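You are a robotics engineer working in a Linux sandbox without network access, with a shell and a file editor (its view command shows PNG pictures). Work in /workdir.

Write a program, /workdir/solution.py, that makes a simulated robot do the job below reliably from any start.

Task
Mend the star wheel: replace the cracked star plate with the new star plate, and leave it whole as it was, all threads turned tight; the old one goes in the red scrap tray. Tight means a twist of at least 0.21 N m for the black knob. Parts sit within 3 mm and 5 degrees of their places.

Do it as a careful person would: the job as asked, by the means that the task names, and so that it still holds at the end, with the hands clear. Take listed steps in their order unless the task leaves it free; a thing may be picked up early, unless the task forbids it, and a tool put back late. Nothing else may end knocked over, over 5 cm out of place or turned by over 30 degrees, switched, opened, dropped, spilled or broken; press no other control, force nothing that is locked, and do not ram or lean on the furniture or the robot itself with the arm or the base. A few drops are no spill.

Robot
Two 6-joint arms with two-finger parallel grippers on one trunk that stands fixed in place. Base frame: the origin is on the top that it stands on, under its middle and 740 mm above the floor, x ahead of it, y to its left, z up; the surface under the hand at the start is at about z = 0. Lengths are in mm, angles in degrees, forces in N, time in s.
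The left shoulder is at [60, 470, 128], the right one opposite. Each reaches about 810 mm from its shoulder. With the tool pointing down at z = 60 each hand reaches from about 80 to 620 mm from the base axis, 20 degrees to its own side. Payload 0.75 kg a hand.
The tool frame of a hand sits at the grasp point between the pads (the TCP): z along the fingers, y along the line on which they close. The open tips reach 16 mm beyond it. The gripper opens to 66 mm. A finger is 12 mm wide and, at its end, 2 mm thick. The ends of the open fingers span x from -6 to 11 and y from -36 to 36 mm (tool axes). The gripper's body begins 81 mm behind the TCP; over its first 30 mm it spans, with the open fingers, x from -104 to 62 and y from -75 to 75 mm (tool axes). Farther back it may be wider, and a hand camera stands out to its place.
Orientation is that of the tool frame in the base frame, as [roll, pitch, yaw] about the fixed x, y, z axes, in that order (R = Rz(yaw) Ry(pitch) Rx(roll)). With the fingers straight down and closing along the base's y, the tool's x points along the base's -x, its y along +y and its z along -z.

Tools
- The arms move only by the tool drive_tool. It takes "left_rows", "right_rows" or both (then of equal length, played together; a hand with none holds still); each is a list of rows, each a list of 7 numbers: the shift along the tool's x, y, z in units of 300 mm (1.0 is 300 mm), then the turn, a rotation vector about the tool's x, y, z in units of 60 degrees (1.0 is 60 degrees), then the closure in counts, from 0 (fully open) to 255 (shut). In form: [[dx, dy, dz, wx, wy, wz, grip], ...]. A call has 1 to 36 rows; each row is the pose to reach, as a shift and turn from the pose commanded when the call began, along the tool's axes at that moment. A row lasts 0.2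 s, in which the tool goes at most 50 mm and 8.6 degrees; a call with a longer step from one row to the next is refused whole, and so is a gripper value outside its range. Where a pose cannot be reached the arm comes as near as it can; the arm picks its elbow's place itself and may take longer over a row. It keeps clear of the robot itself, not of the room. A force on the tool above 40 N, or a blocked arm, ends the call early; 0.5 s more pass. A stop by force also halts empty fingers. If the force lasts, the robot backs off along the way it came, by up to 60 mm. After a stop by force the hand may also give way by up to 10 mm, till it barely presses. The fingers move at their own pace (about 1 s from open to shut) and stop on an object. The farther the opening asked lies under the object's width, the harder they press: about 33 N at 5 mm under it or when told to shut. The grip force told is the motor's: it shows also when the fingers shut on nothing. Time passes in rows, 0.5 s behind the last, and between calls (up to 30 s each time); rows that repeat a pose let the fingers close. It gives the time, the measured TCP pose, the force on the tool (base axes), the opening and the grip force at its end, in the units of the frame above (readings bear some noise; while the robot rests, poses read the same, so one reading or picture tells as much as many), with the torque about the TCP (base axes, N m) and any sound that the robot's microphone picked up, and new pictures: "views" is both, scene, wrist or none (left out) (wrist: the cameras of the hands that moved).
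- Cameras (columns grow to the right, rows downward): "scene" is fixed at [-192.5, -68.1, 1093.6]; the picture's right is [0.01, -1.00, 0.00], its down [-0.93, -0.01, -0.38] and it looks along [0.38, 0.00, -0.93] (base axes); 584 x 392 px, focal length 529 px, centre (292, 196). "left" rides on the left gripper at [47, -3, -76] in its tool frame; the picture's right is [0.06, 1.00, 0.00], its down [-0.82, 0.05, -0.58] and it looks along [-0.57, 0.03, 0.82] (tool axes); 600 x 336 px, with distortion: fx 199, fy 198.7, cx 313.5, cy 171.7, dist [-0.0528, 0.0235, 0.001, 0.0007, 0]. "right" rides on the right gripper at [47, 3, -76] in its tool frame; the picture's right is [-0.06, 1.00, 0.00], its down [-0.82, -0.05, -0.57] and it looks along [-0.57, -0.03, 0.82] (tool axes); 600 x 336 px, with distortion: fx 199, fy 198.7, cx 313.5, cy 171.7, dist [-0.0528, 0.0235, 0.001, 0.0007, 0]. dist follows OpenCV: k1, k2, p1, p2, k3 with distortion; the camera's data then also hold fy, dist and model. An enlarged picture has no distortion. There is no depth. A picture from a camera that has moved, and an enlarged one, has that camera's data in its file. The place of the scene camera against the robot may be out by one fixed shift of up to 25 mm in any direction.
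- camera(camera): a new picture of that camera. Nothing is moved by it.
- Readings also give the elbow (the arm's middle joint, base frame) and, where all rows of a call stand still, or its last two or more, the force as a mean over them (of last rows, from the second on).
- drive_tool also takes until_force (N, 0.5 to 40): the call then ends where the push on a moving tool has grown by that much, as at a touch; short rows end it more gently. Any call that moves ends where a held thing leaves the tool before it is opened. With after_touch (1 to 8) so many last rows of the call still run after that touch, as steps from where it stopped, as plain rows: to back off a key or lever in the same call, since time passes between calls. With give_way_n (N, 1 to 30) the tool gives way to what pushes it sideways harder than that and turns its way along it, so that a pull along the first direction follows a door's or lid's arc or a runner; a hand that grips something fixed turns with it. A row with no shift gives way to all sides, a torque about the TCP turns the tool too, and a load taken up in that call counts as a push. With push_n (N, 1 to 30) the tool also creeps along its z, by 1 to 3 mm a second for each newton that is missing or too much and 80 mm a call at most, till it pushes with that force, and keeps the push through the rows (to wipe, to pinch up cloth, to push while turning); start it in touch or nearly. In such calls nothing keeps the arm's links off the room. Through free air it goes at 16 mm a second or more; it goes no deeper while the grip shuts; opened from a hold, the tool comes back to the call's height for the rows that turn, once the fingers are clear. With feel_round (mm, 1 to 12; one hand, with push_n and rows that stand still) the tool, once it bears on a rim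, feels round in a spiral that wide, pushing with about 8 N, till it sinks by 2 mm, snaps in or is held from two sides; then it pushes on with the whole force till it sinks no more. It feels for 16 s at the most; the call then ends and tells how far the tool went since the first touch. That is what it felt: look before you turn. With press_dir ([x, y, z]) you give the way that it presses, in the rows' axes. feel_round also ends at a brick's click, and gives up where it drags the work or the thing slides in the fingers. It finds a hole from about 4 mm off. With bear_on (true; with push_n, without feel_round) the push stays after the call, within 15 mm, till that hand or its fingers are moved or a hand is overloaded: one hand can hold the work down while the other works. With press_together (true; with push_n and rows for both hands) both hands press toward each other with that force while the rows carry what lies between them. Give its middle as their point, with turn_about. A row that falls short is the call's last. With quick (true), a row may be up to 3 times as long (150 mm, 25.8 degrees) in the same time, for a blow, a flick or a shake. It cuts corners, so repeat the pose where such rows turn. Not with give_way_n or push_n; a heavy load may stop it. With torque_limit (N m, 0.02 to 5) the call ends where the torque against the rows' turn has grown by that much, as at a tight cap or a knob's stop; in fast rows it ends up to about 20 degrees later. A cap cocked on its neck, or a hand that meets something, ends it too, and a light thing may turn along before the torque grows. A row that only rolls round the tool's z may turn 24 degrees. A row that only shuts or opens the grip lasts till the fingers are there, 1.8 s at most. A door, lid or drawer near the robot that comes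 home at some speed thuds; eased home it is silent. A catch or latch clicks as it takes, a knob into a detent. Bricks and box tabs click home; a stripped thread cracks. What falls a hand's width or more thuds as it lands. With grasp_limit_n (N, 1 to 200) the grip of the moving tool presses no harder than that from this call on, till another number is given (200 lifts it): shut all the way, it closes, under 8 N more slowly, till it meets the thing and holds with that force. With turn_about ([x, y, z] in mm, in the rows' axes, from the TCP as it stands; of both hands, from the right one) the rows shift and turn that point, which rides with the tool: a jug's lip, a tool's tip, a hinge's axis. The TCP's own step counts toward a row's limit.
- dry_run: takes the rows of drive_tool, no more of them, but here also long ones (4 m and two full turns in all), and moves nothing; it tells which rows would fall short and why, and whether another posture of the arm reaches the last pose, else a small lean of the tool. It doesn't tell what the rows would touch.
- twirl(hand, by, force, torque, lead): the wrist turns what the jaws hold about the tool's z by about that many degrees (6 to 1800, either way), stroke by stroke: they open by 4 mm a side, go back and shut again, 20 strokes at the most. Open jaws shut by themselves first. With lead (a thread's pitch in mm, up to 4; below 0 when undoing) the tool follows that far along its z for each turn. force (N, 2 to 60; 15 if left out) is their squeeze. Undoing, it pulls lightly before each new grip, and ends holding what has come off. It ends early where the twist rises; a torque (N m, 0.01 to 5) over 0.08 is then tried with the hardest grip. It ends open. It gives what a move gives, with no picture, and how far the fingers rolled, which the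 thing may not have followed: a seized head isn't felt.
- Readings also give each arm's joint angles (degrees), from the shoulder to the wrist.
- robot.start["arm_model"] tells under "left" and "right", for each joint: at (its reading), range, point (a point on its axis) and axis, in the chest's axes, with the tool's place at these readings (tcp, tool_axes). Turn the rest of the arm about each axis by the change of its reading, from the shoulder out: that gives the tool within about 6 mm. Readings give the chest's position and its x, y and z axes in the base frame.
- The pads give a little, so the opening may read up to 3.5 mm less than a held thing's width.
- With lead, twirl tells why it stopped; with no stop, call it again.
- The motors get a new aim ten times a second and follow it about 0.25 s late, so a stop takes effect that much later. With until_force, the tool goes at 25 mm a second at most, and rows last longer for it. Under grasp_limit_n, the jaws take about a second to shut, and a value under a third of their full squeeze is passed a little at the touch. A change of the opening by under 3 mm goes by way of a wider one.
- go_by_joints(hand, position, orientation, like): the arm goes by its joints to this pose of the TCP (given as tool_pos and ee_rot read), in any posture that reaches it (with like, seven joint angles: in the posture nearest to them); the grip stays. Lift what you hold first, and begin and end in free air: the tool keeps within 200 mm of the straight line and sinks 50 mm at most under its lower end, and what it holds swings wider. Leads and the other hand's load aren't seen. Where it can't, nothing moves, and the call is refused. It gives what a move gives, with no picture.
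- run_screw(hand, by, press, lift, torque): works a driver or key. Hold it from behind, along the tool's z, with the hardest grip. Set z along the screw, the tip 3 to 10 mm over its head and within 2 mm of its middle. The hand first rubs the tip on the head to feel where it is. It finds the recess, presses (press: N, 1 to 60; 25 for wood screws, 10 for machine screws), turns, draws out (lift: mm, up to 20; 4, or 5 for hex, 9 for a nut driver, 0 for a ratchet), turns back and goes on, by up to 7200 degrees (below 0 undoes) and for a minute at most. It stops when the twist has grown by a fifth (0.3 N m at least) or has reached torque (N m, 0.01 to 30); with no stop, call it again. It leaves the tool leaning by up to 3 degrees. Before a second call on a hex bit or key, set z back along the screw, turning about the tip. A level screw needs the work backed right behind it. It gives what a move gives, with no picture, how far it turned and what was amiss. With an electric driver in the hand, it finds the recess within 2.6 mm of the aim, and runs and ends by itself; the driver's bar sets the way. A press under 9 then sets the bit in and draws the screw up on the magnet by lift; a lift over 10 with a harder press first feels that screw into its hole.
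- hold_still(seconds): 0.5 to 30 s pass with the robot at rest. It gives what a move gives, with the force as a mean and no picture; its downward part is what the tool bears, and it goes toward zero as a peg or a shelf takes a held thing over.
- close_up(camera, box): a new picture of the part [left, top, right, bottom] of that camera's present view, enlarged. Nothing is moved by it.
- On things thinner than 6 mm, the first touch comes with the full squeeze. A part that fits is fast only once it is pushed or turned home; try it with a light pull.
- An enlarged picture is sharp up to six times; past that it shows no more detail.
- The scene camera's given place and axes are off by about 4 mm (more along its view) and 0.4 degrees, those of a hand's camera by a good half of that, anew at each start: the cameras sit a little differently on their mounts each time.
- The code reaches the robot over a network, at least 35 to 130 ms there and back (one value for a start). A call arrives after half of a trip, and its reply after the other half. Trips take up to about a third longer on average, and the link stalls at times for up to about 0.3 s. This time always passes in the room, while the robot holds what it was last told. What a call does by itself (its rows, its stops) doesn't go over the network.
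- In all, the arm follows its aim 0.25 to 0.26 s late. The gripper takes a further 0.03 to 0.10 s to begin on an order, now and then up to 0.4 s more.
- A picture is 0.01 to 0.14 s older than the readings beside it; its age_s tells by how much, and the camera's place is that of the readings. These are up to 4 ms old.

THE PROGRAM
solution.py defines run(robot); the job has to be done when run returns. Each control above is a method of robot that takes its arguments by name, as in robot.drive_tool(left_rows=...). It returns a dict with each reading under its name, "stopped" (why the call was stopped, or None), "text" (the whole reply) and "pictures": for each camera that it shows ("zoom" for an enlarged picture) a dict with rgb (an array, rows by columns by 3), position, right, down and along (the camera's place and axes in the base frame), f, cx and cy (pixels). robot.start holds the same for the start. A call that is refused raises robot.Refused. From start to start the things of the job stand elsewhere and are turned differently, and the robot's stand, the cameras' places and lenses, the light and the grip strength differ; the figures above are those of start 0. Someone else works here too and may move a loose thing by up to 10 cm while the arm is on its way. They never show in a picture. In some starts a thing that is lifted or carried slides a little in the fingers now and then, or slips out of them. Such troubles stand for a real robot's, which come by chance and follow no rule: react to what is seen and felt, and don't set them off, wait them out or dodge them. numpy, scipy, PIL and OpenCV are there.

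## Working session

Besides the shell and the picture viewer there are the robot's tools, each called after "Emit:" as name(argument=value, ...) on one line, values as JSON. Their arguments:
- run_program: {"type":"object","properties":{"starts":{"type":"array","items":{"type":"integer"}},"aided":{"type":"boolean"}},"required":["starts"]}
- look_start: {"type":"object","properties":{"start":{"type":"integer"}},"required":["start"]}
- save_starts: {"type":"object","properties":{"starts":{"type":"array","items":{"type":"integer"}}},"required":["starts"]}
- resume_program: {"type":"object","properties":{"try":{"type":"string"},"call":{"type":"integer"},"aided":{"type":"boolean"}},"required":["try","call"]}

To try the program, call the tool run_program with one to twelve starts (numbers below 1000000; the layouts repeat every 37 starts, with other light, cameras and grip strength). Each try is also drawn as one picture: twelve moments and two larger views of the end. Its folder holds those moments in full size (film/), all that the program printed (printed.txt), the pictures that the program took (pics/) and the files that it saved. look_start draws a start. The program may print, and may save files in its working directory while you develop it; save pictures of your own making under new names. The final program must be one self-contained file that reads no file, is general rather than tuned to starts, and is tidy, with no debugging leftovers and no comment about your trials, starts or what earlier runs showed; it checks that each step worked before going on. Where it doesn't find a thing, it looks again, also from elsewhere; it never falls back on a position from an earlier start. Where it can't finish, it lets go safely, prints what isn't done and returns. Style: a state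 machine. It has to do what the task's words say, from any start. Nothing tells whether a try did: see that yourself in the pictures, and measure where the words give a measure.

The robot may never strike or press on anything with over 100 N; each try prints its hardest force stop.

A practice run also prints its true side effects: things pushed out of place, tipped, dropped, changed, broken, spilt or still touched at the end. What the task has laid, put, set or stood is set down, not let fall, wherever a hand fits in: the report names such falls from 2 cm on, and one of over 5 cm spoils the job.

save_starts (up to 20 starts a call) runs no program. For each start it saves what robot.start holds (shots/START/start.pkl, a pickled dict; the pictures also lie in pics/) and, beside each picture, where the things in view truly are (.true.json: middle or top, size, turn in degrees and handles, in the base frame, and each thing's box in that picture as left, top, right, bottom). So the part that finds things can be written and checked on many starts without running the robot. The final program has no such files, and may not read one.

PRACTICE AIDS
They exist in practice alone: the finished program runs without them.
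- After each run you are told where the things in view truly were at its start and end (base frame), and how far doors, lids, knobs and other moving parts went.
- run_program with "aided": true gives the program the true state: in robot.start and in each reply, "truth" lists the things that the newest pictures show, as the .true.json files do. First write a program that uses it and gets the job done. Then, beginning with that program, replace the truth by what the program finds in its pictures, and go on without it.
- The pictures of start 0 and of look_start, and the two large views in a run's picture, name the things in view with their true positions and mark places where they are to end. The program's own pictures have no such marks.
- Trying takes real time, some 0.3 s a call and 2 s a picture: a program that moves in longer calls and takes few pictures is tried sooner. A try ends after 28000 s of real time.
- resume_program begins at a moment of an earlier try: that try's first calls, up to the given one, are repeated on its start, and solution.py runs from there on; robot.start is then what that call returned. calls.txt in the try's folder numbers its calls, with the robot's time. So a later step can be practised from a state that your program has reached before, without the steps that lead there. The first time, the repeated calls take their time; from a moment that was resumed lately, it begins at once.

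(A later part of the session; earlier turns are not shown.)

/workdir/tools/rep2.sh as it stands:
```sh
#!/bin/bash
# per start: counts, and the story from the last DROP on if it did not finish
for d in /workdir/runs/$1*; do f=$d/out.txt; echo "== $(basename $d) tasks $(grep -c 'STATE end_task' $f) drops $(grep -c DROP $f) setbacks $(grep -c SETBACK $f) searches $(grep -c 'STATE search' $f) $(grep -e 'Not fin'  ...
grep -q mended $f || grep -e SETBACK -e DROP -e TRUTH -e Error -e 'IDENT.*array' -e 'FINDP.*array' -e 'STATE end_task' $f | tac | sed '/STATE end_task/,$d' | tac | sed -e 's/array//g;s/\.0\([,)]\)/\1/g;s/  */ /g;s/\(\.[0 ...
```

Emit:
run_program(starts=[84,86,87,88,90,91,92,93,94,95,96,97], aided=true)

```text
start 84: the program ran to its end; ended at 1567 s after 1124 calls; force stops 0; side effects: none; picture: runs/032_start84/film.png
truly, at the start (base frame, mm): new star plate middle [29.0, 248.0, 29.0], turned -52.0 degrees; blue star plate middle [125.0, 100.0, 97.0], turned -90.0 degrees; black knob middle [161.0, 100.0, 113.0], turned -90.0 degrees; black knob middle [107.0, 131.0, 113.0], turned -90.0 degrees; black knob middle [107.0, 69.0, 113.0], turned -90.0 degrees; cracked star plate middle [125.0, 100.0, 55.0], turned -90.0 degrees; red scrap tray top [155.0, -190.0, 4.0], turned -180.0 degrees; masking tape middle [485.0, -400.0, 13.0], turned -90.0 degrees; star wheel leaflet middle [436.0, 12.0, 133.0], turned -90.0 degrees; plate stand middle [29.0, 248.0, 12.0], turned -72.0 degrees; paper towel roll middle [485.0, 630.0, 115.0], turned -90.0 degrees; parts bin middle [445.0, -770.0, 63.0], turned -90.0 degrees; red scrap tray middle [155.0, -190.0, 14.0], turned -90.0 degrees
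truly, at the end (base frame, mm): new star plate middle [124.0, 99.0, 55.0], turned 30.0 degrees; blue star plate middle [124.0, 100.0, 97.0], turned -90.0 degrees; black knob middle [161.0, 100.0, 113.0], turned -1.0 degrees; black knob middle [107.0, 131.0, 113.0], turned -168.0 degrees; black knob middle [107.0, 69.0, 113.0], turned -26.0 degrees; cracked star plate middle [152.0, -191.0, 9.0], turned -135.0 degrees; red scrap tray top [155.0, -190.0, 4.0], turned -180.0 degrees; paper towel roll middle [485.0, 630.0, 115.0], turned -90.0 degrees; masking tape middle [485.0, -400.0, 13.0], turned -90.0 degrees; red scrap tray middle [155.0, -190.0, 14.0], turned -90.0 degrees; parts bin middle [445.0, -770.0, 63.0], turned -90.0 degrees; plate stand middle [29.0, 248.0, 12.0], turned -72.0 degrees

start 86: the program ran to its end; ended at 1842 s after 1259 calls; force stops 10, the hardest at 46 N; side effects: none; picture: runs/032_start86/film.png
truly, at the start (base frame, mm): new star plate middle [231.0, 347.0, 29.0], turned -42.0 degrees; blue star plate middle [175.0, 50.0, 97.0], turned -90.0 degrees; black knob middle [211.0, 50.0, 113.0], turned -90.0 degrees; black knob middle [157.0, 81.0, 113.0], turned -90.0 degrees; black knob middle [157.0, 19.0, 113.0], turned -90.0 degrees; cracked star plate middle [175.0, 50.0, 55.0], turned -90.0 degrees; red scrap tray top [205.0, -240.0, 4.0], turned 180.0 degrees; star wheel leaflet middle [485.0, 161.0, 133.0], turned -84.0 degrees; red scrap tray middle [205.0, -240.0, 14.0], turned -90.0 degrees; plate stand middle [231.0, 347.0, 12.0], turned -62.0 degrees
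truly, at the end (base frame, mm): new star plate middle [175.0, 50.0, 55.0], turned -90.0 degrees; blue star plate middle [175.0, 50.0, 97.0], turned -89.0 degrees; black knob middle [211.0, 50.0, 113.0], turned 13.0 degrees; black knob middle [263.0, 213.0, 14.0], turned 15.0 degrees; black knob middle [377.0, 545.0, 11.0], turned 42.0 degrees; cracked star plate middle [210.0, -240.0, 9.0], turned -89.0 degrees; red scrap tray top [205.0, -240.0, 4.0], turned 180.0 degrees; plate stand middle [231.0, 347.0, 12.0], turned -63.0 degrees; paper towel roll middle [535.0, 580.0, 115.0], turned -90.0 degrees; red scrap tray middle [205.0, -240.0, 14.0], turned -90.0 degrees; masking tape middle [535.0, -450.0, 13.0], turned -90.0 degrees; star wheel leaflet middle [485.0, 161.0, 133.0], turned -84.0 degrees

start 87: the program ran to its end; ended at 1538 s after 1094 calls; force stops 0; side effects: none; picture: runs/032_start87/film.png
truly, at the start (base frame, mm): new star plate middle [253.0, 343.0, 29.0], turned -37.0 degrees; blue star plate middle [175.0, 50.0, 97.0], turned -90.0 degrees; black knob middle [211.0, 50.0, 113.0], turned -90.0 degrees; black knob middle [157.0, 81.0, 113.0], turned -90.0 degrees; black knob middle [157.0, 19.0, 113.0], turned -90.0 degrees; cracked star plate middle [175.0, 50.0, 55.0], turned -90.0 degrees; red scrap tray top [205.0, -240.0, 4.0], turned 180.0 degrees; plate stand middle [253.0, 343.0, 12.0], turned -57.0 degrees; star wheel leaflet middle [504.0, 13.0, 133.0], turned -87.0 degrees; red scrap tray middle [205.0, -240.0, 14.0], turned -90.0 degrees; paper towel roll middle [535.0, 580.0, 115.0], turned -90.0 degrees
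truly, at the end (base frame, mm): new star plate middle [175.0, 49.0, 55.0], turned -90.0 degrees; blue star plate middle [175.0, 49.0, 97.0], turned -90.0 degrees; black knob middle [211.0, 50.0, 113.0], turned 2.0 degrees; black knob middle [157.0, 81.0, 113.0], turned 5.0 degrees; black knob middle [157.0, 19.0, 113.0], turned -9.0 degrees; cracked star plate middle [207.0, -240.0, 9.0], turned -89.0 degrees; red scrap tray top [205.0, -240.0, 4.0], turned 180.0 degrees; plate stand middle [253.0, 343.0, 12.0], turned -57.0 degrees; paper towel roll middle [535.0, 580.0, 115.0], turned -90.0 degrees; red scrap tray middle [205.0, -240.0, 14.0], turned -90.0 degrees; masking tape middle [535.0, -450.0, 13.0], turned -90.0 degrees

start 88: the program ran to its end; ended at 1689 s after 1244 calls; force stops 0; side effects: none; picture: runs/032_start88/film.png
truly, at the start (base frame, mm): new star plate middle [253.0, 204.0, 29.0], turned -40.0 degrees; blue star plate middle [175.0, 50.0, 97.0], turned -90.0 degrees; black knob middle [211.0, 50.0, 113.0], turned -90.0 degrees; black knob middle [157.0, 81.0, 113.0], turned -90.0 degrees; black knob middle [157.0, 19.0, 113.0], turned -90.0 degrees; cracked star plate middle [175.0, 50.0, 55.0], turned -90.0 degrees; red scrap tray top [205.0, -240.0, 4.0], turned 180.0 degrees; plate stand middle [253.0, 204.0, 12.0], turned -60.0 degrees; star wheel leaflet middle [516.0, 73.0, 133.0], turned -89.0 degrees; red scrap tray middle [205.0, -240.0, 14.0], turned -90.0 degrees
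truly, at the end (base frame, mm): new star plate middle [175.0, 49.0, 55.0], turned -90.0 degrees; blue star plate middle [175.0, 49.0, 97.0], turned -90.0 degrees; black knob middle [211.0, 50.0, 113.0], turned 71.0 degrees; black knob middle [157.0, 81.0, 113.0], turned -3.0 degrees; black knob middle [157.0, 19.0, 113.0], turned 2.0 degrees; cracked star plate middle [207.0, -240.0, 9.0], turned -90.0 degrees; red scrap tray top [205.0, -240.0, 4.0], turned 180.0 degrees; paper towel roll middle [562.0, 589.0, 115.0], turned -98.0 degrees; red scrap tray middle [205.0, -240.0, 14.0], turned -90.0 degrees; masking tape middle [535.0, -450.0, 13.0], turned -90.0 degrees; plate stand middle [253.0, 204.0, 12.0], turned -60.0 degrees

start 90: the program ran to its end; ended at 1619 s after 1120 calls; force stops 0; side effects: none; picture: runs/032_start90/film.png
truly, at the start (base frame, mm): new star plate middle [199.0, 287.0, 29.0], turned -46.0 degrees; blue star plate middle [175.0, 50.0, 97.0], turned -90.0 degrees; black knob middle [211.0, 50.0, 113.0], turned -90.0 degrees; black knob middle [157.0, 81.0, 113.0], turned -90.0 degrees; black knob middle [157.0, 19.0, 113.0], turned -90.0 degrees; cracked star plate middle [175.0, 50.0, 55.0], turned -90.0 degrees; red scrap tray top [205.0, -240.0, 4.0], turned 180.0 degrees; plate stand middle [199.0, 287.0, 12.0], turned -66.0 degrees; star wheel leaflet middle [489.0, 92.0, 133.0], turned -85.0 degrees; red scrap tray middle [205.0, -240.0, 14.0], turned -90.0 degrees; paper towel roll middle [535.0, 580.0, 115.0], turned -90.0 degrees
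truly, at the end (base frame, mm): new star plate middle [175.0, 50.0, 55.0], turned -89.0 degrees; blue star plate middle [176.0, 50.0, 97.0], turned -90.0 degrees; black knob middle [211.0, 50.0, 113.0], turned 159.0 degrees; black knob middle [157.0, 81.0, 113.0], turned 5.0 degrees; black knob middle [157.0, 19.0, 113.0], turned -7.0 degrees; cracked star plate middle [205.0, -240.0, 9.0], turned -90.0 degrees; red scrap tray top [205.0, -240.0, 4.0], turned 180.0 degrees; paper towel roll middle [535.0, 580.0, 115.0], turned -90.0 degrees; plate stand middle [200.0, 287.0, 12.0], turned -67.0 degrees; red scrap tray middle [205.0, -240.0, 14.0], turned -90.0 degrees; masking tape middle [535.0, -450.0, 13.0], turned -90.0 degrees

start 91: the program ran to its end; ended at 1620 s after 1094 calls; force stops 0; side effects: none; picture: runs/032_start91/film.png
truly, at the start (base frame, mm): new star plate middle [181.0, 219.0, 29.0], turned -106.0 degrees; blue star plate middle [175.0, 50.0, 97.0], turned -90.0 degrees; black knob middle [211.0, 50.0, 113.0], turned -90.0 degrees; black knob middle [157.0, 81.0, 113.0], turned -90.0 degrees; black knob middle [157.0, 19.0, 113.0], turned -90.0 degrees; cracked star plate middle [175.0, 50.0, 55.0], turned -90.0 degrees; red scrap tray top [205.0, -240.0, 4.0], turned 180.0 degrees; star wheel leaflet middle [438.0, 113.0, 133.0], turned -81.0 degrees; plate stand middle [181.0, 219.0, 12.0], turned -126.0 degrees; red scrap tray middle [205.0, -240.0, 14.0], turned -90.0 degrees
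truly, at the end (base frame, mm): new star plate middle [175.0, 49.0, 55.0], turned -90.0 degrees; blue star plate middle [176.0, 50.0, 97.0], turned -90.0 degrees; black knob middle [211.0, 50.0, 113.0], turned -20.0 degrees; black knob middle [157.0, 81.0, 113.0], turned -6.0 degrees; black knob middle [157.0, 19.0, 113.0], turned -53.0 degrees; cracked star plate middle [204.0, -238.0, 9.0], turned -149.0 degrees; red scrap tray top [205.0, -240.0, 4.0], turned 180.0 degrees; paper towel roll middle [535.0, 580.0, 115.0], turned -90.0 degrees; red scrap tray middle [205.0, -240.0, 14.0], turned -90.0 degrees; masking tape middle [535.0, -450.0, 13.0], turned -90.0 degrees; plate stand middle [181.0, 219.0, 12.0], turned -126.0 degrees; star wheel leaflet middle [438.0, 113.0, 133.0], turned -81.0 degrees

start 92: the program ran to its end; ended at 574 s after 391 calls; force stops 2, the hardest at 55 N; side effects: none; picture: runs/032_start92/film.png
truly, at the start (base frame, mm): new star plate middle [247.0, 324.0, 29.0], turned -44.0 degrees; blue star plate middle [175.0, 50.0, 97.0], turned -90.0 degrees; black knob middle [211.0, 50.0, 113.0], turned -90.0 degrees; black knob middle [157.0, 81.0, 113.0], turned -90.0 degrees; black knob middle [157.0, 19.0, 113.0], turned -90.0 degrees; cracked star plate middle [175.0, 50.0, 55.0], turned -90.0 degrees; red scrap tray top [205.0, -240.0, 4.0], turned 180.0 degrees; star wheel leaflet middle [503.0, 38.0, 133.0], turned -86.0 degrees; plate stand middle [247.0, 324.0, 12.0], turned -64.0 degrees; red scrap tray middle [205.0, -240.0, 14.0], turned -90.0 degrees
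truly, at the end (base frame, mm): new star plate middle [247.0, 324.0, 29.0], turned -44.0 degrees; blue star plate middle [175.0, 50.0, 97.0], turned -90.0 degrees; black knob middle [211.0, 50.0, 113.0], turned -90.0 degrees; black knob middle [157.0, 81.0, 113.0], turned -97.0 degrees; black knob middle [279.0, 190.0, 14.0], turned -164.0 degrees; cracked star plate middle [175.0, 50.0, 55.0], turned -90.0 degrees; red scrap tray top [205.0, -240.0, 4.0], turned 180.0 degrees; plate stand middle [247.0, 324.0, 12.0], turned -64.0 degrees; paper towel roll middle [535.0, 580.0, 115.0], turned -90.0 degrees; red scrap tray middle [205.0, -240.0, 14.0], turned -90.0 degrees; masking tape middle [535.0, -450.0, 13.0], turned -90.0 degrees

start 93: the program ran to its end; ended at 1546 s after 1110 calls; force stops 0; side effects: none; picture: runs/032_start93/film.png
truly, at the start (base frame, mm): new star plate middle [226.0, 247.0, 29.0], turned -73.0 degrees; blue star plate middle [175.0, 100.0, 97.0], turned -90.0 degrees; black knob middle [211.0, 100.0, 113.0], turned -90.0 degrees; black knob middle [157.0, 131.0, 113.0], turned -90.0 degrees; black knob middle [157.0, 69.0, 113.0], turned -90.0 degrees; cracked star plate middle [175.0, 100.0, 55.0], turned -90.0 degrees; red scrap tray top [205.0, -190.0, 4.0], turned -180.0 degrees; star wheel leaflet middle [481.0, 204.0, 133.0], turned -97.0 degrees; plate stand middle [226.0, 247.0, 12.0], turned -93.0 degrees; masking tape middle [535.0, -400.0, 13.0], turned -90.0 degrees; red scrap tray middle [205.0, -190.0, 14.0], turned -90.0 degrees
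truly, at the end (base frame, mm): new star plate middle [175.0, 99.0, 55.0], turned 150.0 degrees; blue star plate middle [176.0, 99.0, 97.0], turned -90.0 degrees; black knob middle [211.0, 100.0, 113.0], turned 36.0 degrees; black knob middle [157.0, 131.0, 113.0], turned -4.0 degrees; black knob middle [157.0, 69.0, 113.0], turned -3.0 degrees; cracked star plate middle [208.0, -186.0, 9.0], turned -90.0 degrees; red scrap tray top [205.0, -190.0, 4.0], turned -180.0 degrees; paper towel roll middle [535.0, 630.0, 115.0], turned -90.0 degrees; plate stand middle [237.0, 259.0, 12.0], turned -89.0 degrees; masking tape middle [535.0, -400.0, 13.0], turned -90.0 degrees; star wheel leaflet middle [481.0, 204.0, 133.0], turned -97.0 degrees; red scrap tray middle [205.0, -190.0, 14.0], turned -90.0 degrees; parts bin middle [495.0, -770.0, 63.0], turned -90.0 degrees

start 94: the program ran to its end; ended at 2023 s after 1447 calls; force stops 0; side effects: none; picture: runs/032_start94/film.png
truly, at the start (base frame, mm): new star plate middle [220.0, 221.0, 29.0], turned -104.0 degrees; blue star plate middle [125.0, 100.0, 97.0], turned -90.0 degrees; black knob middle [161.0, 100.0, 113.0], turned -90.0 degrees; black knob middle [107.0, 131.0, 113.0], turned -90.0 degrees; black knob middle [107.0, 69.0, 113.0], turned -90.0 degrees; cracked star plate middle [125.0, 100.0, 55.0], turned -90.0 degrees; red scrap tray top [155.0, -190.0, 4.0], turned -180.0 degrees; paper towel roll middle [485.0, 630.0, 115.0], turned -90.0 degrees; masking tape middle [485.0, -400.0, 13.0], turned -90.0 degrees; plate stand middle [220.0, 221.0, 12.0], turned -124.0 degrees; parts bin middle [445.0, -770.0, 63.0], turned -90.0 degrees; red scrap tray middle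 [155.0, -190.0, 14.0], turned -90.0 degrees
truly, at the end (base frame, mm): new star plate middle [125.0, 99.0, 55.0], turned -90.0 degrees; blue star plate middle [125.0, 100.0, 97.0], turned -91.0 degrees; black knob middle [161.0, 100.0, 113.0], turned 54.0 degrees; black knob middle [107.0, 131.0, 113.0], turned -94.0 degrees; black knob middle [107.0, 69.0, 113.0], turned -101.0 degrees; cracked star plate middle [151.0, -190.0, 9.0], turned -134.0 degrees; red scrap tray top [155.0, -190.0, 4.0], turned 180.0 degrees; paper towel roll middle [485.0, 630.0, 115.0], turned -90.0 degrees; masking tape middle [485.0, -400.0, 13.0], turned -90.0 degrees; plate stand middle [220.0, 221.0, 12.0], turned -124.0 degrees; red scrap tray middle [155.0, -190.0, 14.0], turned -90.0 degrees; parts bin middle [445.0, -770.0, 63.0], turned -90.0 degrees

start 95: the program ran to its end; ended at 2030 s after 1415 calls; force stops 4, the hardest at 58 N; side effects: none; picture: runs/032_start95/film.png
truly, at the start (base frame, mm): new star plate middle [60.0, 258.0, 29.0], turned -108.0 degrees; blue star plate middle [125.0, 100.0, 97.0], turned -90.0 degrees; black knob middle [161.0, 100.0, 113.0], turned -90.0 degrees; black knob middle [107.0, 131.0, 113.0], turned -90.0 degrees; black knob middle [107.0, 69.0, 113.0], turned -90.0 degrees; cracked star plate middle [125.0, 100.0, 55.0], turned -90.0 degrees; red scrap tray top [155.0, -190.0, 4.0], turned -180.0 degrees; masking tape middle [485.0, -400.0, 13.0], turned -90.0 degrees; paper towel roll middle [485.0, 630.0, 115.0], turned -90.0 degrees; star wheel leaflet middle [428.0, 70.0, 133.0], turned -87.0 degrees; plate stand middle [60.0, 258.0, 12.0], turned -128.0 degrees; parts bin middle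 [445.0, -770.0, 63.0], turned -90.0 degrees; red scrap tray middle [155.0, -190.0, 14.0], turned -90.0 degrees
truly, at the end (base frame, mm): new star plate middle [124.0, 99.0, 55.0], turned 30.0 degrees; blue star plate middle [125.0, 100.0, 97.0], turned -91.0 degrees; black knob middle [161.0, 100.0, 113.0], turned 176.0 degrees; black knob middle [107.0, 131.0, 113.0], turned -6.0 degrees; black knob middle [107.0, 69.0, 113.0], turned 113.0 degrees; cracked star plate middle [152.0, -188.0, 9.0], turned -135.0 degrees; red scrap tray top [155.0, -190.0, 4.0], turned -180.0 degrees; paper towel roll middle [485.0, 630.0, 115.0], turned -90.0 degrees; masking tape middle [485.0, -400.0, 13.0], turned -90.0 degrees; plate stand middle [60.0, 258.0, 12.0], turned -128.0 degrees; red scrap tray middle [155.0, -190.0, 14.0], turned -90.0 degrees; parts bin middle [445.0, -770.0, 63.0], turned -90.0 degrees

start 96: the program ran to its end; ended at 1825 s after 1263 calls; force stops 0; side effects: none; picture: runs/032_start96/film.png
truly, at the start (base frame, mm): new star plate middle [135.0, 273.0, 29.0], turned -77.0 degrees; blue star plate middle [175.0, 50.0, 97.0], turned -90.0 degrees; black knob middle [211.0, 50.0, 113.0], turned -90.0 degrees; black knob middle [157.0, 81.0, 113.0], turned -90.0 degrees; black knob middle [157.0, 19.0, 113.0], turned -90.0 degrees; cracked star plate middle [175.0, 50.0, 55.0], turned -90.0 degrees; red scrap tray top [205.0, -240.0, 4.0], turned 180.0 degrees; star wheel leaflet middle [471.0, -3.0, 133.0], turned -102.0 degrees; plate stand middle [135.0, 273.0, 12.0], turned -97.0 degrees; red scrap tray middle [205.0, -240.0, 14.0], turned -90.0 degrees; paper towel roll middle [535.0, 580.0, 115.0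], turned -90.0 degrees
truly, at the end (base frame, mm): new star plate middle [175.0, 50.0, 55.0], turned 30.0 degrees; blue star plate middle [175.0, 50.0, 97.0], turned -90.0 degrees; black knob middle [211.0, 50.0, 113.0], turned -12.0 degrees; black knob middle [157.0, 81.0, 113.0], turned -5.0 degrees; black knob middle [157.0, 19.0, 113.0], turned -10.0 degrees; cracked star plate middle [206.0, -242.0, 9.0], turned -152.0 degrees; red scrap tray top [205.0, -240.0, 4.0], turned 180.0 degrees; paper towel roll middle [535.0, 580.0, 115.0], turned -90.0 degrees; plate stand middle [138.0, 276.0, 12.0], turned -99.0 degrees; masking tape middle [535.0, -450.0, 13.0], turned -90.0 degrees; red scrap tray middle [205.0, -240.0, 14.0], turned -90.0 degrees

start 97: the program ran to its end; ended at 1677 s after 1117 calls; force stops 1, the hardest at 58 N; side effects: none; picture: runs/032_start97/film.png
truly, at the start (base frame, mm): new star plate middle [190.0, 212.0, 29.0], turned -106.0 degrees; blue star plate middle [175.0, 50.0, 97.0], turned -90.0 degrees; black knob middle [211.0, 50.0, 113.0], turned -90.0 degrees; black knob middle [157.0, 81.0, 113.0], turned -90.0 degrees; black knob middle [157.0, 19.0, 113.0], turned -90.0 degrees; cracked star plate middle [175.0, 50.0, 55.0], turned -90.0 degrees; red scrap tray top [205.0, -240.0, 4.0], turned 180.0 degrees; star wheel leaflet middle [486.0, 126.0, 133.0], turned -85.0 degrees; plate stand middle [190.0, 212.0, 12.0], turned -126.0 degrees; red scrap tray middle [205.0, -240.0, 14.0], turned -90.0 degrees
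truly, at the end (base frame, mm): new star plate middle [175.0, 49.0, 55.0], turned -90.0 degrees; blue star plate middle [175.0, 49.0, 97.0], turned -89.0 degrees; black knob middle [211.0, 50.0, 113.0], turned -36.0 degrees; black knob middle [157.0, 81.0, 113.0], turned -88.0 degrees; black knob middle [157.0, 19.0, 113.0], turned -8.0 degrees; cracked star plate middle [207.0, -236.0, 9.0], turned -91.0 degrees; red scrap tray top [205.0, -240.0, 4.0], turned 180.0 degrees; red scrap tray middle [205.0, -240.0, 14.0], turned -90.0 degrees; masking tape middle [535.0, -450.0, 13.0], turned -90.0 degrees; plate stand middle [190.0, 212.0, 12.0], turned -126.0 degrees; star wheel leaflet middle [486.0, 126.0, 133.0], turned -85.0 degrees
```

```bash
cd /workdir && tools/rep2.sh 032 14 150; for s in 95 97; do echo == $s; grep -e SETBACK -e DROP -e TRUTH runs/032_start$s/out.txt | cut -c1-170 | grep -B3 -e 'passed its'; done
```

```text
== 032_start84 tasks 17 drops 4 setbacks 4 searches 4 The star wheel is mended, and the cracked plate is in the sc
== 032_start86 tasks 14 drops 5 setbacks 16 searches 16 Not finished: stopped in row 2 (left hand): the force on the
 TRUTH knob {(322, 201, 13): 60} last [305.4 227.6 9.1]
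 IDENT 254 [326. 202. 0.] (([324.2, 201.3, 12.5]), 61) 1.3
SETBACK 1014  passed its limit at 45 ['pick', 'settle', 'play']
 TRUTH knob {(262, 212, 14): 90} last [262.7 210. 13.6]
 IDENT 265 [264. 208. 0.] (([263.5, 211.2, 9.9]), 90) 1.4
SETBACK 1031  passed its limit at 42 ['pick', 'move', 'follow']
 TRUTH knob {(262, 212, 14): 90} last [262.4 211.0 12.0]
 IDENT 270 [264. 208. 0.] (([263.1, 211.8, 10.8]), 90) 1.1
SETBACK 1050  passed its limit at 42 ['pick', 'settle', 'play']
 TRUTH knob {(262, 212, 14): 90} last [262.9 210.4 13.5]
 IDENT 275 [264. 208. 0.] (([263.5, 212.0, 9.9]), 91) 1.1
SETBACK 1092  passed its limit at 44 ['pick', 'settle', 'play']
 TRUTH knob {(263, 212, 14): 90} last [264.2 209.7 13.6]
 IDENT 286 [266. 208. 0.] (([264.8, 211.5, 9.9]), 90) 1.2
== 032_start87 tasks 17 drops 5 setbacks 5 searches 6 The star wheel is mended, and the cracked plate is in the sc
== 032_start88 tasks 17 drops 6 setbacks 6 searches 7 The star wheel is mended, and the cracked plate is in the sc
== 032_start90 tasks 17 drops 5 setbacks 5 searches 6 The star wheel is mended, and the cracked plate is in the sc
== 032_start91 tasks 17 drops 3 setbacks 3 searches 4 The star wheel is mended, and the cracked plate is in the sc
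== 032_start92 tasks 0 drops 1 setbacks 10 searches 10 Not finished: stopped in row 5 (left hand): the force on the
 DROP knob to the table row 1 of 36
SETBACK 127 the held thing left the tool ['lay', 'set_down', 'travel']
 TRUTH knob {(145, 46, 116): 90} last [172.8 45.2 157.5]
 IDENT 42 [148. 52. 102.] (([144.6 , 46.7, 115.6]), 90) 1.6
SETBACK 165  passed its limit at 54 ['pick', 'travel', 'move']
 TRUTH knob {(279, 191, 14): 90} last [279.5 192.4 13.9 ]
 IDENT 52 [278. 190. 0.] (([278.8, 190.2 , 11.5]), 91) 1.3
SETBACK 179  passed its limit at 55 ['pick', 'travel', 'move']
 TRUTH knob {(279, 191, 14): 90} last [278.8 190.2 11.5]
 IDENT 56 [278. 190. 0.] (([278.6, 190.3, 10.6]), 91) 1.2
SETBACK 223  changed by as much as w ['pick', 'move', 'follow']
 TRUTH knob {(282, 191, 14): 90} last [282.3 192.4 13.2]
 IDENT 68 [282. 186. 0.] (([281.6, 189.4, 10.1]), 90) 1.1
SETBACK 236 the left hand cannot reach [297. 130. 56.] ['pick', 'travel', 'move']
== 032_start93 tasks 17 drops 3 setbacks 9 searches 4 The star wheel is mended, and the cracked plate is in the sc
== 032_start94 tasks 17 drops 10 setbacks 12 searches 12 The star wheel is mended, and the cracked plate is in the sc
== 032_start95 tasks 17 drops 8 setbacks 13 searches 11 The star wheel is mended, and the cracked plate is in the sc
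== 032_start96 tasks 17 drops 6 setbacks 7 searches 9 The star wheel is mended, and the cracked plate is in the sc
== 032_start97 tasks 17 drops 4 setbacks 6 searches 8 The star wheel is mended, and the cracked plate is in the sc
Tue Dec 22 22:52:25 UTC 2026
== 95
   DROP knob to the table row 0 of 10
SETBACK 296 the held thing left the tool ['lay', 'set_down', 'touch_down']
   TRUTH knob {(192.0, 350.0, 11.0): 180} last [191.12 313.69  34.77]
SETBACK 322 stopped in row 2 (left hand): the force on the tool passed its limit at 44  ['pick', 'settle', 'play']
   TRUTH knob {(192.0, 350.0, 11.0): 180} last [193.94 351.49  12.82]
SETBACK 350 stopped in row 2 (left hand): the force on the tool passed its limit at 45  ['pick', 'settle', 'play']
--
   DROP knob to the wheel row 20 of 26
SETBACK 1183 the held thing left the tool ['mount', 'travel', 'move']
   TRUTH knob {(-23.0, 130.0, 14.0): 90} last [108.26  75.61 131.79]
SETBACK 1206 stopped in row 18 (left hand): the force on the tool passed its limit at 58 ['pick', 'travel', 'move']
   TRUTH knob {(-23.0, 130.0, 14.0): 90} last [-22.16 134.78  14.33]
SETBACK 1223 stopped in row 3 (left hand): the force on the tool passed its limit at 48  ['pick', 'move', 'follow']
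== 97
   DROP knob to the wheel row 11 of 27
SETBACK 736 the held thing left the tool ['mount', 'travel', 'move']
   TRUTH knob {(334.0, 137.0, 14.0): 90, (276.0, 534.0, 11.0): 0} last [225.12 261.5  153.69]
SETBACK 750 stopped in row 26 (left hand): the force on the tool passed its limit at 58 ['pick', 'travel', 'move']
```

```bash
cd /workdir && awk '/ \. 155 /{f=1} f{print} / \. 240 /{exit}' runs/032_start92/out.txt | grep -v IDENT | cut -c1-150 | head -100
```

```text
      . 155 253.9 l [279.79 191.9   31.  ] tw 97 ln 0.2 w 28.4 F [0.6, -1.5, 1.9] 0.0
      . 156 254.7 l [279.67 191.99  29.2 ] tw 97 ln 0.2 w 28.4 F [0.3, -0.9, 2.5] -0.03
      . 157 255.5 l [279.25 192.69  27.31] tw 97 ln 0.2 w 28.4 F [0.7, -1.1, 2.4] 0.01
      . 158 256.2 l [279.24 192.79  26.61] tw 97 ln 0.2 w 28.4 F [-2.1, 0.7, 7.7] -0.02
      . 159 257.2 l [279.24 192.79  26.61] tw 97 ln 0.2 w 28.4 F [-0.3, 0.8, 0.1] 0.02
      . 160 258.2 l [279.94 192.57  26.83] tw 97 ln 0.4 w 41.5 F [2.6, -2.4, -0.9] 0.05
      . 161 260.1 l [279.65 192.5   82.18] tw 97 ln 0.5 w 41.5 F [0.9, -0.1, -3.9] -0.03
    seek 48 sight_part knob_shape 0.82 [-0.48  0.44 -0.09  0.06 -0.06  0.16] -> [287.3  200.22  13.91] 89.9
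STATE begin_task 162 knob to the table  
STATE check_spot 162 knob to the table  
      . 163 267.0 l [266.65 208.19 220.02] tw 0 ln 0.1 w 41.5 F [-0.6, -0.6, -2.5] 0.0
STATE take 164 knob to the table  
STATE pick 164 knob to the table  (array([279.54, 192.42,  13.9 ]), 90, 'hold', 36)
      . 165 273.4 l [244.89 145.36 107.33] tw 103 ln 43.9 w 41.5 F [0.7, -2.4, 5.0] -0.12
   !! 165 273.4 left [244.89 145.36 107.33] 41.5 ['stopped in row 28 (left hand): the force on the tool passed its limit at 54 N (the readings are fro
SETBACK 165 stopped in row 28 (left hand): the force on the tool passed its limit at 54 ['pick', 'travel', 'move']
STATE recover 165 knob to the table  
      . 166 274.3 l [244.89 145.27 107.02] tw 103 ln 43.7 w 41.5 F [1.6, -3.4, 4.8] -0.05
      . 167 275.3 l [244.79 145.27 107.02] tw 103 ln 43.7 w 41.5 F [0.3, -4.7, 3.8] -0.06
      . 168 276.9 l [222.21 125.87 135.3 ] tw 108 ln 43.4 w 41.5 F [-0.8, 6.4, -0.1] -0.08
STATE search 168 knob to the table  
   TRUTH knob {(279.0, 191.0, 14.0): 90} last [279.54 192.42  13.9 ]
      . 171 278.4 l [222.12 125.58 135.5 ] tw 108 ln 43.3 w 66.0 F [-0.9, 4.7, -0.6] -0.03
      . 172 284.0 l [266.96 210.99 305.92] tw 0 ln 0.5 w 66.0 F [-0.4, 0.5, -2.9] 0.01
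STATE begin_task 175 knob to the table  
STATE check_spot 175 knob to the table  
      . 176 291.5 l [268.65 208.61 224.  ] tw 0 ln 0.8 w 66.0 F [2.0, -0.3, 2.3] -0.01
STATE take 177 knob to the table  
      . 178 292.9 l [268.25 209.12 222.9 ] tw 0 ln 0.8 w 41.8 F [1.3, 0.1, 0.1] 0.02
STATE pick 178 knob to the table  (array([278.86, 190.2 ,  11.58]), 91, 'hold', 36)
      . 179 298.9 l [240.92 144.35 106.57] tw 103 ln 42.7 w 41.8 F [1.6, -2.3, 4.4] -0.2
   !! 179 298.9 left [240.92 144.35 106.57] 41.8 ['stopped in row 28 (left hand): the force on the tool passed its limit at 55 N (the readings are fro
SETBACK 179 stopped in row 28 (left hand): the force on the tool passed its limit at 55 ['pick', 'travel', 'move']
STATE recover 179 knob to the table  
      . 180 299.9 l [240.82 144.37 106.16] tw 103 ln 42.5 w 41.8 F [1.1, -3.7, 3.8] -0.1
      . 181 300.9 l [240.82 144.47 106.16] tw 103 ln 42.4 w 41.8 F [1.0, -3.7, 2.3] 0.0
      . 182 302.5 l [217.45 126.24 134.94] tw 108 ln 42.1 w 41.8 F [-0.5, 6.0, -1.5] -0.07
STATE search 182 knob to the table  
   TRUTH knob {(279.0, 191.0, 14.0): 90} last [278.86 190.2   11.58]
      . 185 304.0 l [216.86 126.06 135.52] tw 108 ln 42.0 w 66.1 F [-0.1, 6.3, -0.2] -0.08
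      . 186 309.6 l [265.24 207.96 304.82] tw 0 ln 0.6 w 66.1 F [-0.3, -0.6, -3.5] 0.05
STATE begin_task 189 knob to the table  
STATE check_spot 189 knob to the table  
      . 190 317.2 l [267.46 207.99 224.31] tw 0 ln 0.6 w 66.1 F [1.9, -2.9, 2.1] -0.04
STATE take 191 knob to the table  
      . 192 318.5 l [267.36 208.09 224.01] tw 0 ln 0.6 w 42.1 F [-0.8, 1.1, 1.3] -0.02
STATE pick 192 knob to the table  (array([278.63, 190.35,  10.66]), 91, 'hold', 108)
      . 193 323.8 l [289.92 201.16  82.82] tw -85 ln 16.9 w 42.1 F [0.2, -1.0, 1.7] -0.08
    seek 58 sight_part knob_shape 0.96 [ 1.21  2.52  2.56 -0.71  0.71 -0.18] -> [287.58 200.67  13.4 ] 89.9
      . 195 325.3 l [281.78 196.85  45.47] tw -84 ln 18.3 w 42.1 F [0.5, -0.6, 2.1] -0.04
      . 196 326.3 l [280.05 194.87  45.03] tw -84 ln 18.7 w 42.1 F [-1.2, 0.3, 0.7] -0.1
      . 197 327.3 l [281.24 194.24  44.85] tw -84 ln 18.5 w 42.1 F [-1.0, 1.9, 1.3] -0.02
    seek 59 sight_part knob_shape 0.99 [ 0.36  0.23  0.29 -0.37  0.37  0.09] -> [287.95 200.9   13.69] 89.4
      . 199 329.0 l [276.33 189.59  26.62] tw -83 ln 18.7 w 42.1 F [1.5, -0.5, 2.3] -0.09
      . 200 330.0 l [276.76 190.36  26.06] tw -83 ln 18.3 w 42.1 F [0.6, 0.5, 1.6] -0.03
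      . 201 331.0 l [276.76 190.46  25.96] tw -83 ln 18.3 w 28.5 F [-1.7, 0.6, -0.1] 0.01
STATE lift 201 knob to the table  
      . 202 333.6 l [281.81 195.3   63.86] tw -84 ln 18.3 w 28.5 F [0.1, 0.4, -4.4] 0.08
    seek 60 sight_load knob_shape 1.0 [ 0.28 -0.33 -0.24  0.18 -0.21  0.56] -> [18.66  0.19  6.6 ] 72.5
STATE lay 203 knob to the table [280. 192.   0.] 
      . 204 339.2 l [279.91 187.65  70.52] tw -23 ln 17.1 w 28.5 F [0.1, -1.2, 2.9] -0.05
    seek 61 sight_load knob_shape 0.98 [-0.03  0.02  0.07  0.01  0.06  0.02] -> [18.63  0.21  6.67] 72.4
      . 206 340.3 l [281.16 186.52  70.34] tw -22 ln 17.6 w 28.5 F [0.0, 0.0, 1.3] -0.01
      . 207 343.0 l [282.76 188.85  30.58] tw -23 ln 17.6 w 28.5 F [0.8, -1.2, 2.2] -0.06
      . 208 343.8 l [282.73 188.95  29.09] tw -23 ln 17.6 w 28.5 F [-0.1, -0.9, 2.7] -0.07
      . 209 344.6 l [283.1  188.93  27.6 ] tw -23 ln 17.7 w 28.5 F [1.3, -0.2, 1.8] -0.07
      . 210 345.4 l [283.08 188.82  26.31] tw -23 ln 17.7 w 28.5 F [0.4, -0.4, 2.7] -0.07
      . 211 346.1 l [283.18 188.73  26.01] tw -23 ln 17.7 w 28.5 F [-3.2, 4.9, 10.9] -0.05
      . 212 347.1 l [283.37 188.53  26.1 ] tw -23 ln 17.8 w 28.5 F [-1.4, 0.8, 0.2] 0.08
      . 213 348.1 l [284.05 187.8   26.32] tw -23 ln 18.0 w 41.4 F [1.6, -1.2, 0.2] -0.06
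      . 214 349.9 l [280.2  205.46  78.64] tw -24 ln 18.3 w 41.4 F [-0.3, -0.3, -2.9] 0.04
    seek 62 sight_part knob_shape 0.98 [ 1.98  0.83 -0.35 -0.48 -0.13  0.05] -> [279.13 203.46  13.65] 89.5
STATE begin_task 215 knob to the table  
STATE check_spot 215 knob to the table  
      . 216 354.4 l [268.26 208.48 221.84] tw 0 ln 0.3 w 41.4 F [0.5, -1.4, -2.4] 0.05
STATE take 217 knob to the table  
STATE pick 217 knob to the table  (array([281.99, 192.83,  13.75]), 90, 'hold', 54)
      . 218 357.8 l [296.13 144.11  71.05] tw -21 ln 35.6 w 41.4 F [-4.2, 7.0, -0.6] -0.04
    seek 64 sight_part knob_shape 0.86 [-0.23 -1.01 -0.28  0.3   0.08  0.31] -> [278.9  202.45  13.38] 89.8
      . 220 359.4 l [290.72 163.81  40.08] tw -22 ln 35.8 w 41.4 F [4.7, -7.0, 0.8] 0.07
      . 221 360.4 l [289.14 166.34  39.96] tw -22 ln 36.4 w 41.4 F [4.6, -5.8, -2.0] 0.02
    seek 65 sight_part knob_shape 0.82 [ 0.57  0.65 -0.12  0.1   0.03 -0.2 ] -> [279.47 203.1   13.26] 89.9
      . 223 362.4 l [287.32 172.79  36.53] tw -20 ln 34.1 w 41.4 F [-3.1, 4.7, -0.4] 0.11
   !! 223 362.4 left [287.32 172.79  36.53] 41.4 ['stopped in row 5 (left hand): the force on the tool changed by as much as was asked; the commanded 
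SETBACK 223 stopped in row 5 (left hand): the force on the tool changed by as much as w ['pick', 'move', 'follow']
STATE recover 223 knob to the table  
      . 224 363.4 l [287.32 172.68  36.63] tw -20 ln 34.2 w 41.4 F [-2.5, 3.9, 0.3] 0.05
      . 225 364.4 l [287.32 172.58  36.64] tw -20 ln 34.1 w 41.4 F [-3.1, 3.4, 0.0] 0.04
      . 226 366.2 l [295.79 140.59  83.29] tw -19 ln 34.5 w 41.4 F [-2.9, 6.2, -0.3] 0.0
STATE search 226 knob to the table  
   TRUTH knob {(282.0, 191.0, 14.0): 90} last [282.35 192.48  13.27]
      . 229 367.6 l [295.58 140.09  83.39] tw -19 ln 34.5 w 66.1 F [-1.9, 4.2, 0.9] 0.02
      . 230 370.8 l [270.72 207.45 304.75] tw -1 ln 0.1 w 66.1 F [1.0, -0.1, -2.2] -0.03
STATE begin_task 233 knob to the table  
STATE check_spot 233 knob to the table  
      . 234 378.3 l [268.05 207.79 221.4 ] tw 0 ln 0.1 w 66.1 F [4.0, -4.8, 1.8] -0.03
STATE take 235 knob to the table  
      . 236 379.6 l [267.85 207.38 221.12] tw 0 ln 0.0 w 42.2 F [4.6, -3.5, 1.3] -0.03
STATE pick 236 knob to the table  (array([281.63, 189.42,  10.13]), 90, 'hold', 36)
SETBACK 236 the left hand cannot reach [297. 130.  56.] ['pick', 'travel', 'move']
```

View /workdir/runs/032_start92/film.png

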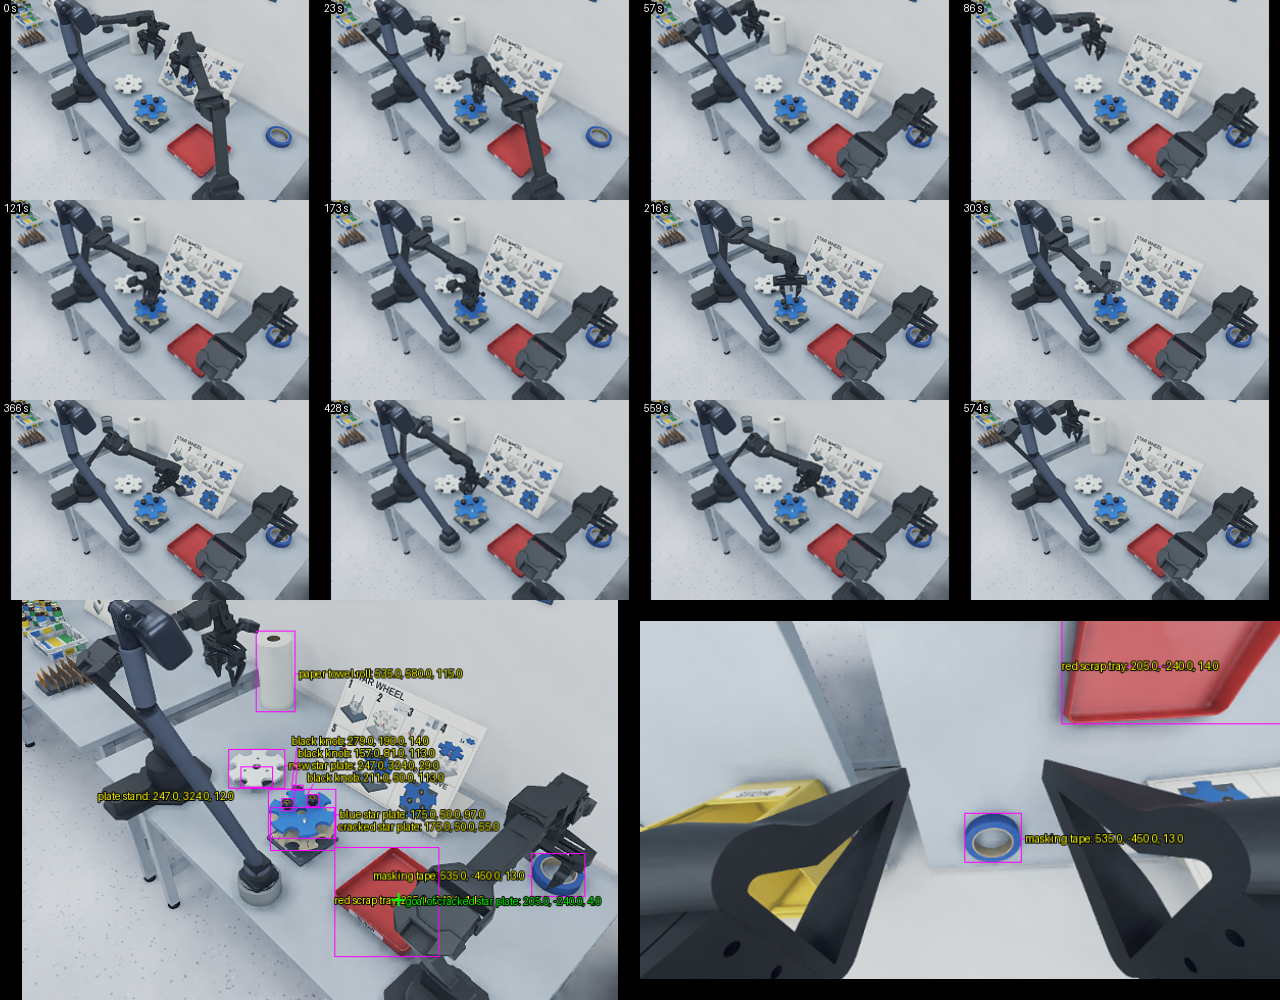

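```bash
cd /workdir && show(){ grep -v IDENT runs/032_start$1/out.txt | grep -B$3 "SETBACK $2 " | grep -v '!!' | cut -c1-130; echo; }; show 86 1014 12; show 86 1031 7; show 86 1050 9; show 95 322 14; show 95 1206 3; show 95 1223 6; show 97 750 3; grep -e SETBACK -e 'STATE lay' runs/032_start93/out.txt | cut -c1-150; grep -h 'STATE lay' runs/032*/out.txt | grep wheel | sed 's/.*wheel//' | sort | uniq -c
```

```text
STATE begin_task 1006 knob to the wheel  
STATE check_spot 1006 knob to the wheel  
      . 1007 1485.8 l [254.1  225.25 221.71] tw 0 ln 0.2 w 41.8 F [-0.2, -0.5, -3.2] -0.02
STATE take 1008 knob to the wheel  
STATE pick 1008 knob to the wheel  (array([263.5 , 210.49,  14.74]), 90, 'hold', 54)
      . 1009 1489.4 l [276.81 163.85  72.24] tw -20 ln 35.7 w 41.8 F [-3.0, 5.8, -0.2] 0.01
    seek 262 sight_part knob_shape 0.91 [-0.75 -0.5  -1.03  0.27  0.07  0.14] -> [259.92 220.62  13.68] 89.9
      . 1011 1491.0 l [272.68 177.9   49.82] tw -21 ln 34.2 w 41.8 F [5.4, -11.3, 13.0] 0.57
      . 1012 1492.1 l [271.58 178.73  48.22] tw -21 ln 34.0 w 41.8 F [7.9, -15.2, 24.1] 0.93
      . 1013 1493.1 l [271.19 179.24  47.81] tw -21 ln 34.2 w 41.8 F [7.0, -14.7, 33.4] 1.46
      . 1014 1494.2 l [271.08 179.15  48.6 ] tw -21 ln 34.3 w 41.8 F [-0.9, 1.3, 3.2] 0.01
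SETBACK 1014 stopped in row 2 (left hand): the force on the tool passed its limit at 45  ['pick', 'settle', 'play']

      . 1027 1511.7 l [253.12 226.85 219.53] tw 0 ln 0.3 w 41.7 F [0.1, 0.2, 2.3] 0.0
STATE pick 1027 knob to the wheel  (array([263.52, 211.27,   9.98]), 90, 'hold', 36)
      . 1028 1519.6 l [279.46 150.8   75.82] tw 161 ln 43.5 w 41.7 F [-3.2, 5.4, 0.1] 0.03
      . 1029 1520.6 l [280.48 150.61  65.97] tw 153 ln 53.7 w 41.7 F [-5.6, 12.1, 18.5] -0.47
    seek 267 sight_part knob_shape 0.91 [-0.88 -0.21  2.06 -0.2  -0.05 -0.97] -> [259.79 221.69  12.11] 89.8
      . 1031 1522.3 l [280.58 171.65  53.17] tw 160 ln 50.6 w 41.7 F [-6.4, 14.3, -6.0] -0.44
SETBACK 1031 stopped in row 4 (left hand): the force on the tool passed its limit at 42  ['pick', 'move', 'follow']

      . 1044 1542.9 l [251.62 226.18 221.55] tw 0 ln 0.8 w 41.4 F [0.9, -1.6, 1.9] 0.0
STATE pick 1044 knob to the wheel  (array([263.13, 211.82,  10.85]), 90, 'hold', 54)
      . 1045 1546.4 l [276.62 161.71  68.03] tw -20 ln 36.1 w 41.4 F [-3.2, 4.9, 0.9] 0.03
    seek 272 sight_part knob_shape 0.93 [-0.13 -1.37  2.72 -0.1  -0.03 -0.27] -> [260.12 221.07  13.65] 89.7
      . 1047 1547.9 l [272.15 177.01  49.4 ] tw -21 ln 34.0 w 41.4 F [5.6, -10.1, 11.3] 0.49
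      . 1048 1548.9 l [272.09 178.12  48.6 ] tw -21 ln 34.0 w 41.4 F [6.9, -14.1, 22.1] 0.99
      . 1049 1549.9 l [271.21 179.58  48.06] tw -21 ln 34.4 w 41.4 F [8.1, -17.7, 33.3] 1.38
      . 1050 1550.9 l [270.79 179.51  48.73] tw -22 ln 34.6 w 41.4 F [-0.9, 1.0, 3.0] 0.08
SETBACK 1050 stopped in row 2 (left hand): the force on the tool passed its limit at 42  ['pick', 'settle', 'play']

      . 310 484.5 l [240.71 352.36  61.03] tw 34 ln 35.7 w 42.0 F [-4.7, 1.2, 0.9] -0.01
    seek 86 sight_part knob_shape 0.96 [ 1.29 -2.25  1.75 -0.33  0.09  0.04] -> [193.86 351.27  24.05] 0.2
      . 312 486.1 l [217.52 350.89  32.5 ] tw 38 ln 36.3 w 42.0 F [0.9, 0.9, 2.5] -0.07
    seek 87 sight_part knob_shape 0.99 [ 0.09  0.21 -0.23 -0.21  0.07  0.03] -> [193.95 351.48  23.82] 0.1
      . 314 487.8 l [201.76 352.77  15.82] tw 39 ln 36.8 w 41.5 F [4.2, 0.0, 6.1] 0.01
      . 315 488.8 l [201.76 352.67  15.72] tw 39 ln 36.8 w 41.5 F [4.4, 2.8, 12.0] -0.06
      . 316 489.7 l [201.74 352.57  15.61] tw 39 ln 36.8 w 41.5 F [2.5, 1.8, 17.1] -0.24
      . 317 490.7 l [201.75 352.57  15.62] tw 39 ln 36.7 w 41.5 F [0.9, 4.2, 18.2] -0.41
      . 318 491.7 l [201.66 352.56  15.62] tw 39 ln 36.5 w 41.5 F [-1.9, 5.2, 26.4] -0.41
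      . 319 492.7 l [201.66 352.56  15.63] tw 39 ln 36.2 w 41.5 F [-3.8, 5.4, 26.6] -0.44
      . 320 493.6 l [201.66 352.55  15.63] tw 39 ln 35.9 w 41.5 F [-4.9, 7.7, 30.5] -0.45
      . 321 494.7 l [201.67 352.43  15.64] tw 40 ln 35.5 w 41.7 F [-6.4, 8.5, 36.2] -0.5
      . 322 495.9 l [201.67 352.43  15.85] tw 40 ln 35.4 w 41.9 F [2.0, -1.5, 4.8] -0.07
SETBACK 322 stopped in row 2 (left hand): the force on the tool passed its limit at 44  ['pick', 'settle', 'play']

      . 1205 1699.5 l [ 91.61 247.6  168.87] tw -47 ln 1.1 w 41.8 F [-0.6, 4.4, -2.8] 0.02
      . 1206 1703.7 l [ 28.14 162.84  90.31] tw -65 ln 49.0 w 42.7 F [-0.6, 4.3, 4.6] 0.21
SETBACK 1206 stopped in row 18 (left hand): the force on the tool passed its limit at 58 ['pick', 'travel', 'move']

      . 1220 1730.2 l [302.41 620.11 213.07] tw 0 ln 1.7 w 42.1 F [-1.9, -1.8, -1.3] 0.01
STATE pick 1220 knob to the wheel  (array([-22.87, 133.73,  12.99]), 91, 'hold', 54)
      . 1221 1736.5 l [ 18.18 156.16  74.77] tw 120 ln 36.6 w 40.8 F [-4.9, 8.3, 25.8] 0.37
    seek 368 sight_part knob_shape 0.87 [ 3.62 -1.09  1.67  0.06 -0.12  0.49] -> [-28.99 127.53  14.78] 89.5
      . 1223 1737.8 l [ 14.81 155.06  62.77] tw 121 ln 36.4 w 42.1 F [0.1, 4.1, 4.4] 0.43
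SETBACK 1223 stopped in row 3 (left hand): the force on the tool passed its limit at 48  ['pick', 'move', 'follow']

STATE pick 749 knob to the wheel  (array([338.92, 138.04,   9.77]), 90, 'hold', 144)
      . 750 1106.9 l [292.52 124.92  90.51] tw 66 ln 50.3 w 41.8 F [-0.3, 1.2, 4.5] 0.0
SETBACK 750 stopped in row 26 (left hand): the force on the tool passed its limit at 58 ['pick', 'travel', 'move']

STATE lay 122 knob to the table [284. 544.   0.] 
STATE lay 202 knob to the table [220. 598.   0.] 
STATE lay 276 knob to the table [230. 544.   0.] 
STATE lay 303 blue plate to the table [268. 426.   0.] 
STATE lay 332 spacer to the table [324. 586.   0.] 
STATE lay 359 spacer to the table [338. 538.   0.] 
STATE lay 386 spacer to the table [274. 598.   0.] 
SETBACK 413 the held thing left the tool ['lift', 'move', 'follow']
SETBACK 485 the held thing left the tool ['mount', 'travel', 'move']
STATE lay 507 new plate to the wheel [226.2 248.5  24. ] 
SETBACK 599 the held thing left the tool ['lift', 'move', 'follow']
SETBACK 604 the spacer is not to be seen in the hand ['lift', 'sight_load']
SETBACK 609 the spacer is not to be seen in the hand ['lift', 'sight_load']
SETBACK 615 stopped in row 7 (left hand): the force on the tool changed by as much as w ['unload', 'put_aside', 'touch_down']
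STATE lay 621 spacer to the wheel [338. 538.   0.] 
SETBACK 626 stopped in row 8 (left hand): the force on the tool changed by as much as w ['lay', 'set_down', 'touch_down']
STATE lay 632 spacer to the wheel [338. 538.   0.] 
SETBACK 637 stopped in row 9 (left hand): the force on the tool changed by as much as w ['lay', 'set_down', 'touch_down']
STATE lay 643 spacer to the wheel [338. 538.   0.] 
SETBACK 788 stopped in row 9 (left hand): the held thing left the tool; the commanded p ['mount', 'travel', 'move']
STATE lay 820 knob to the wheel [230. 544.   0.] 
      1  [ 63.36 261.02  24.  ] 
      1  [226.2 248.5  24. ] 
      1  [230. 544.   0.] 
      1  [233.   363.52  24.  ] 
      4  [266. 210.   0.] 
      2  [320. 630.   0.] 
      3  [338. 538.   0.] 
      1  [354. 584.   0.] 
      1  [362. 494.   0.] 
      1  [368. 534.   0.] 
      2  [386. 372.   0.] 
      2  [386. 378.   0.] 
      2  [424. 452.   0.] 
      1  [426. 372.   0.] 
```

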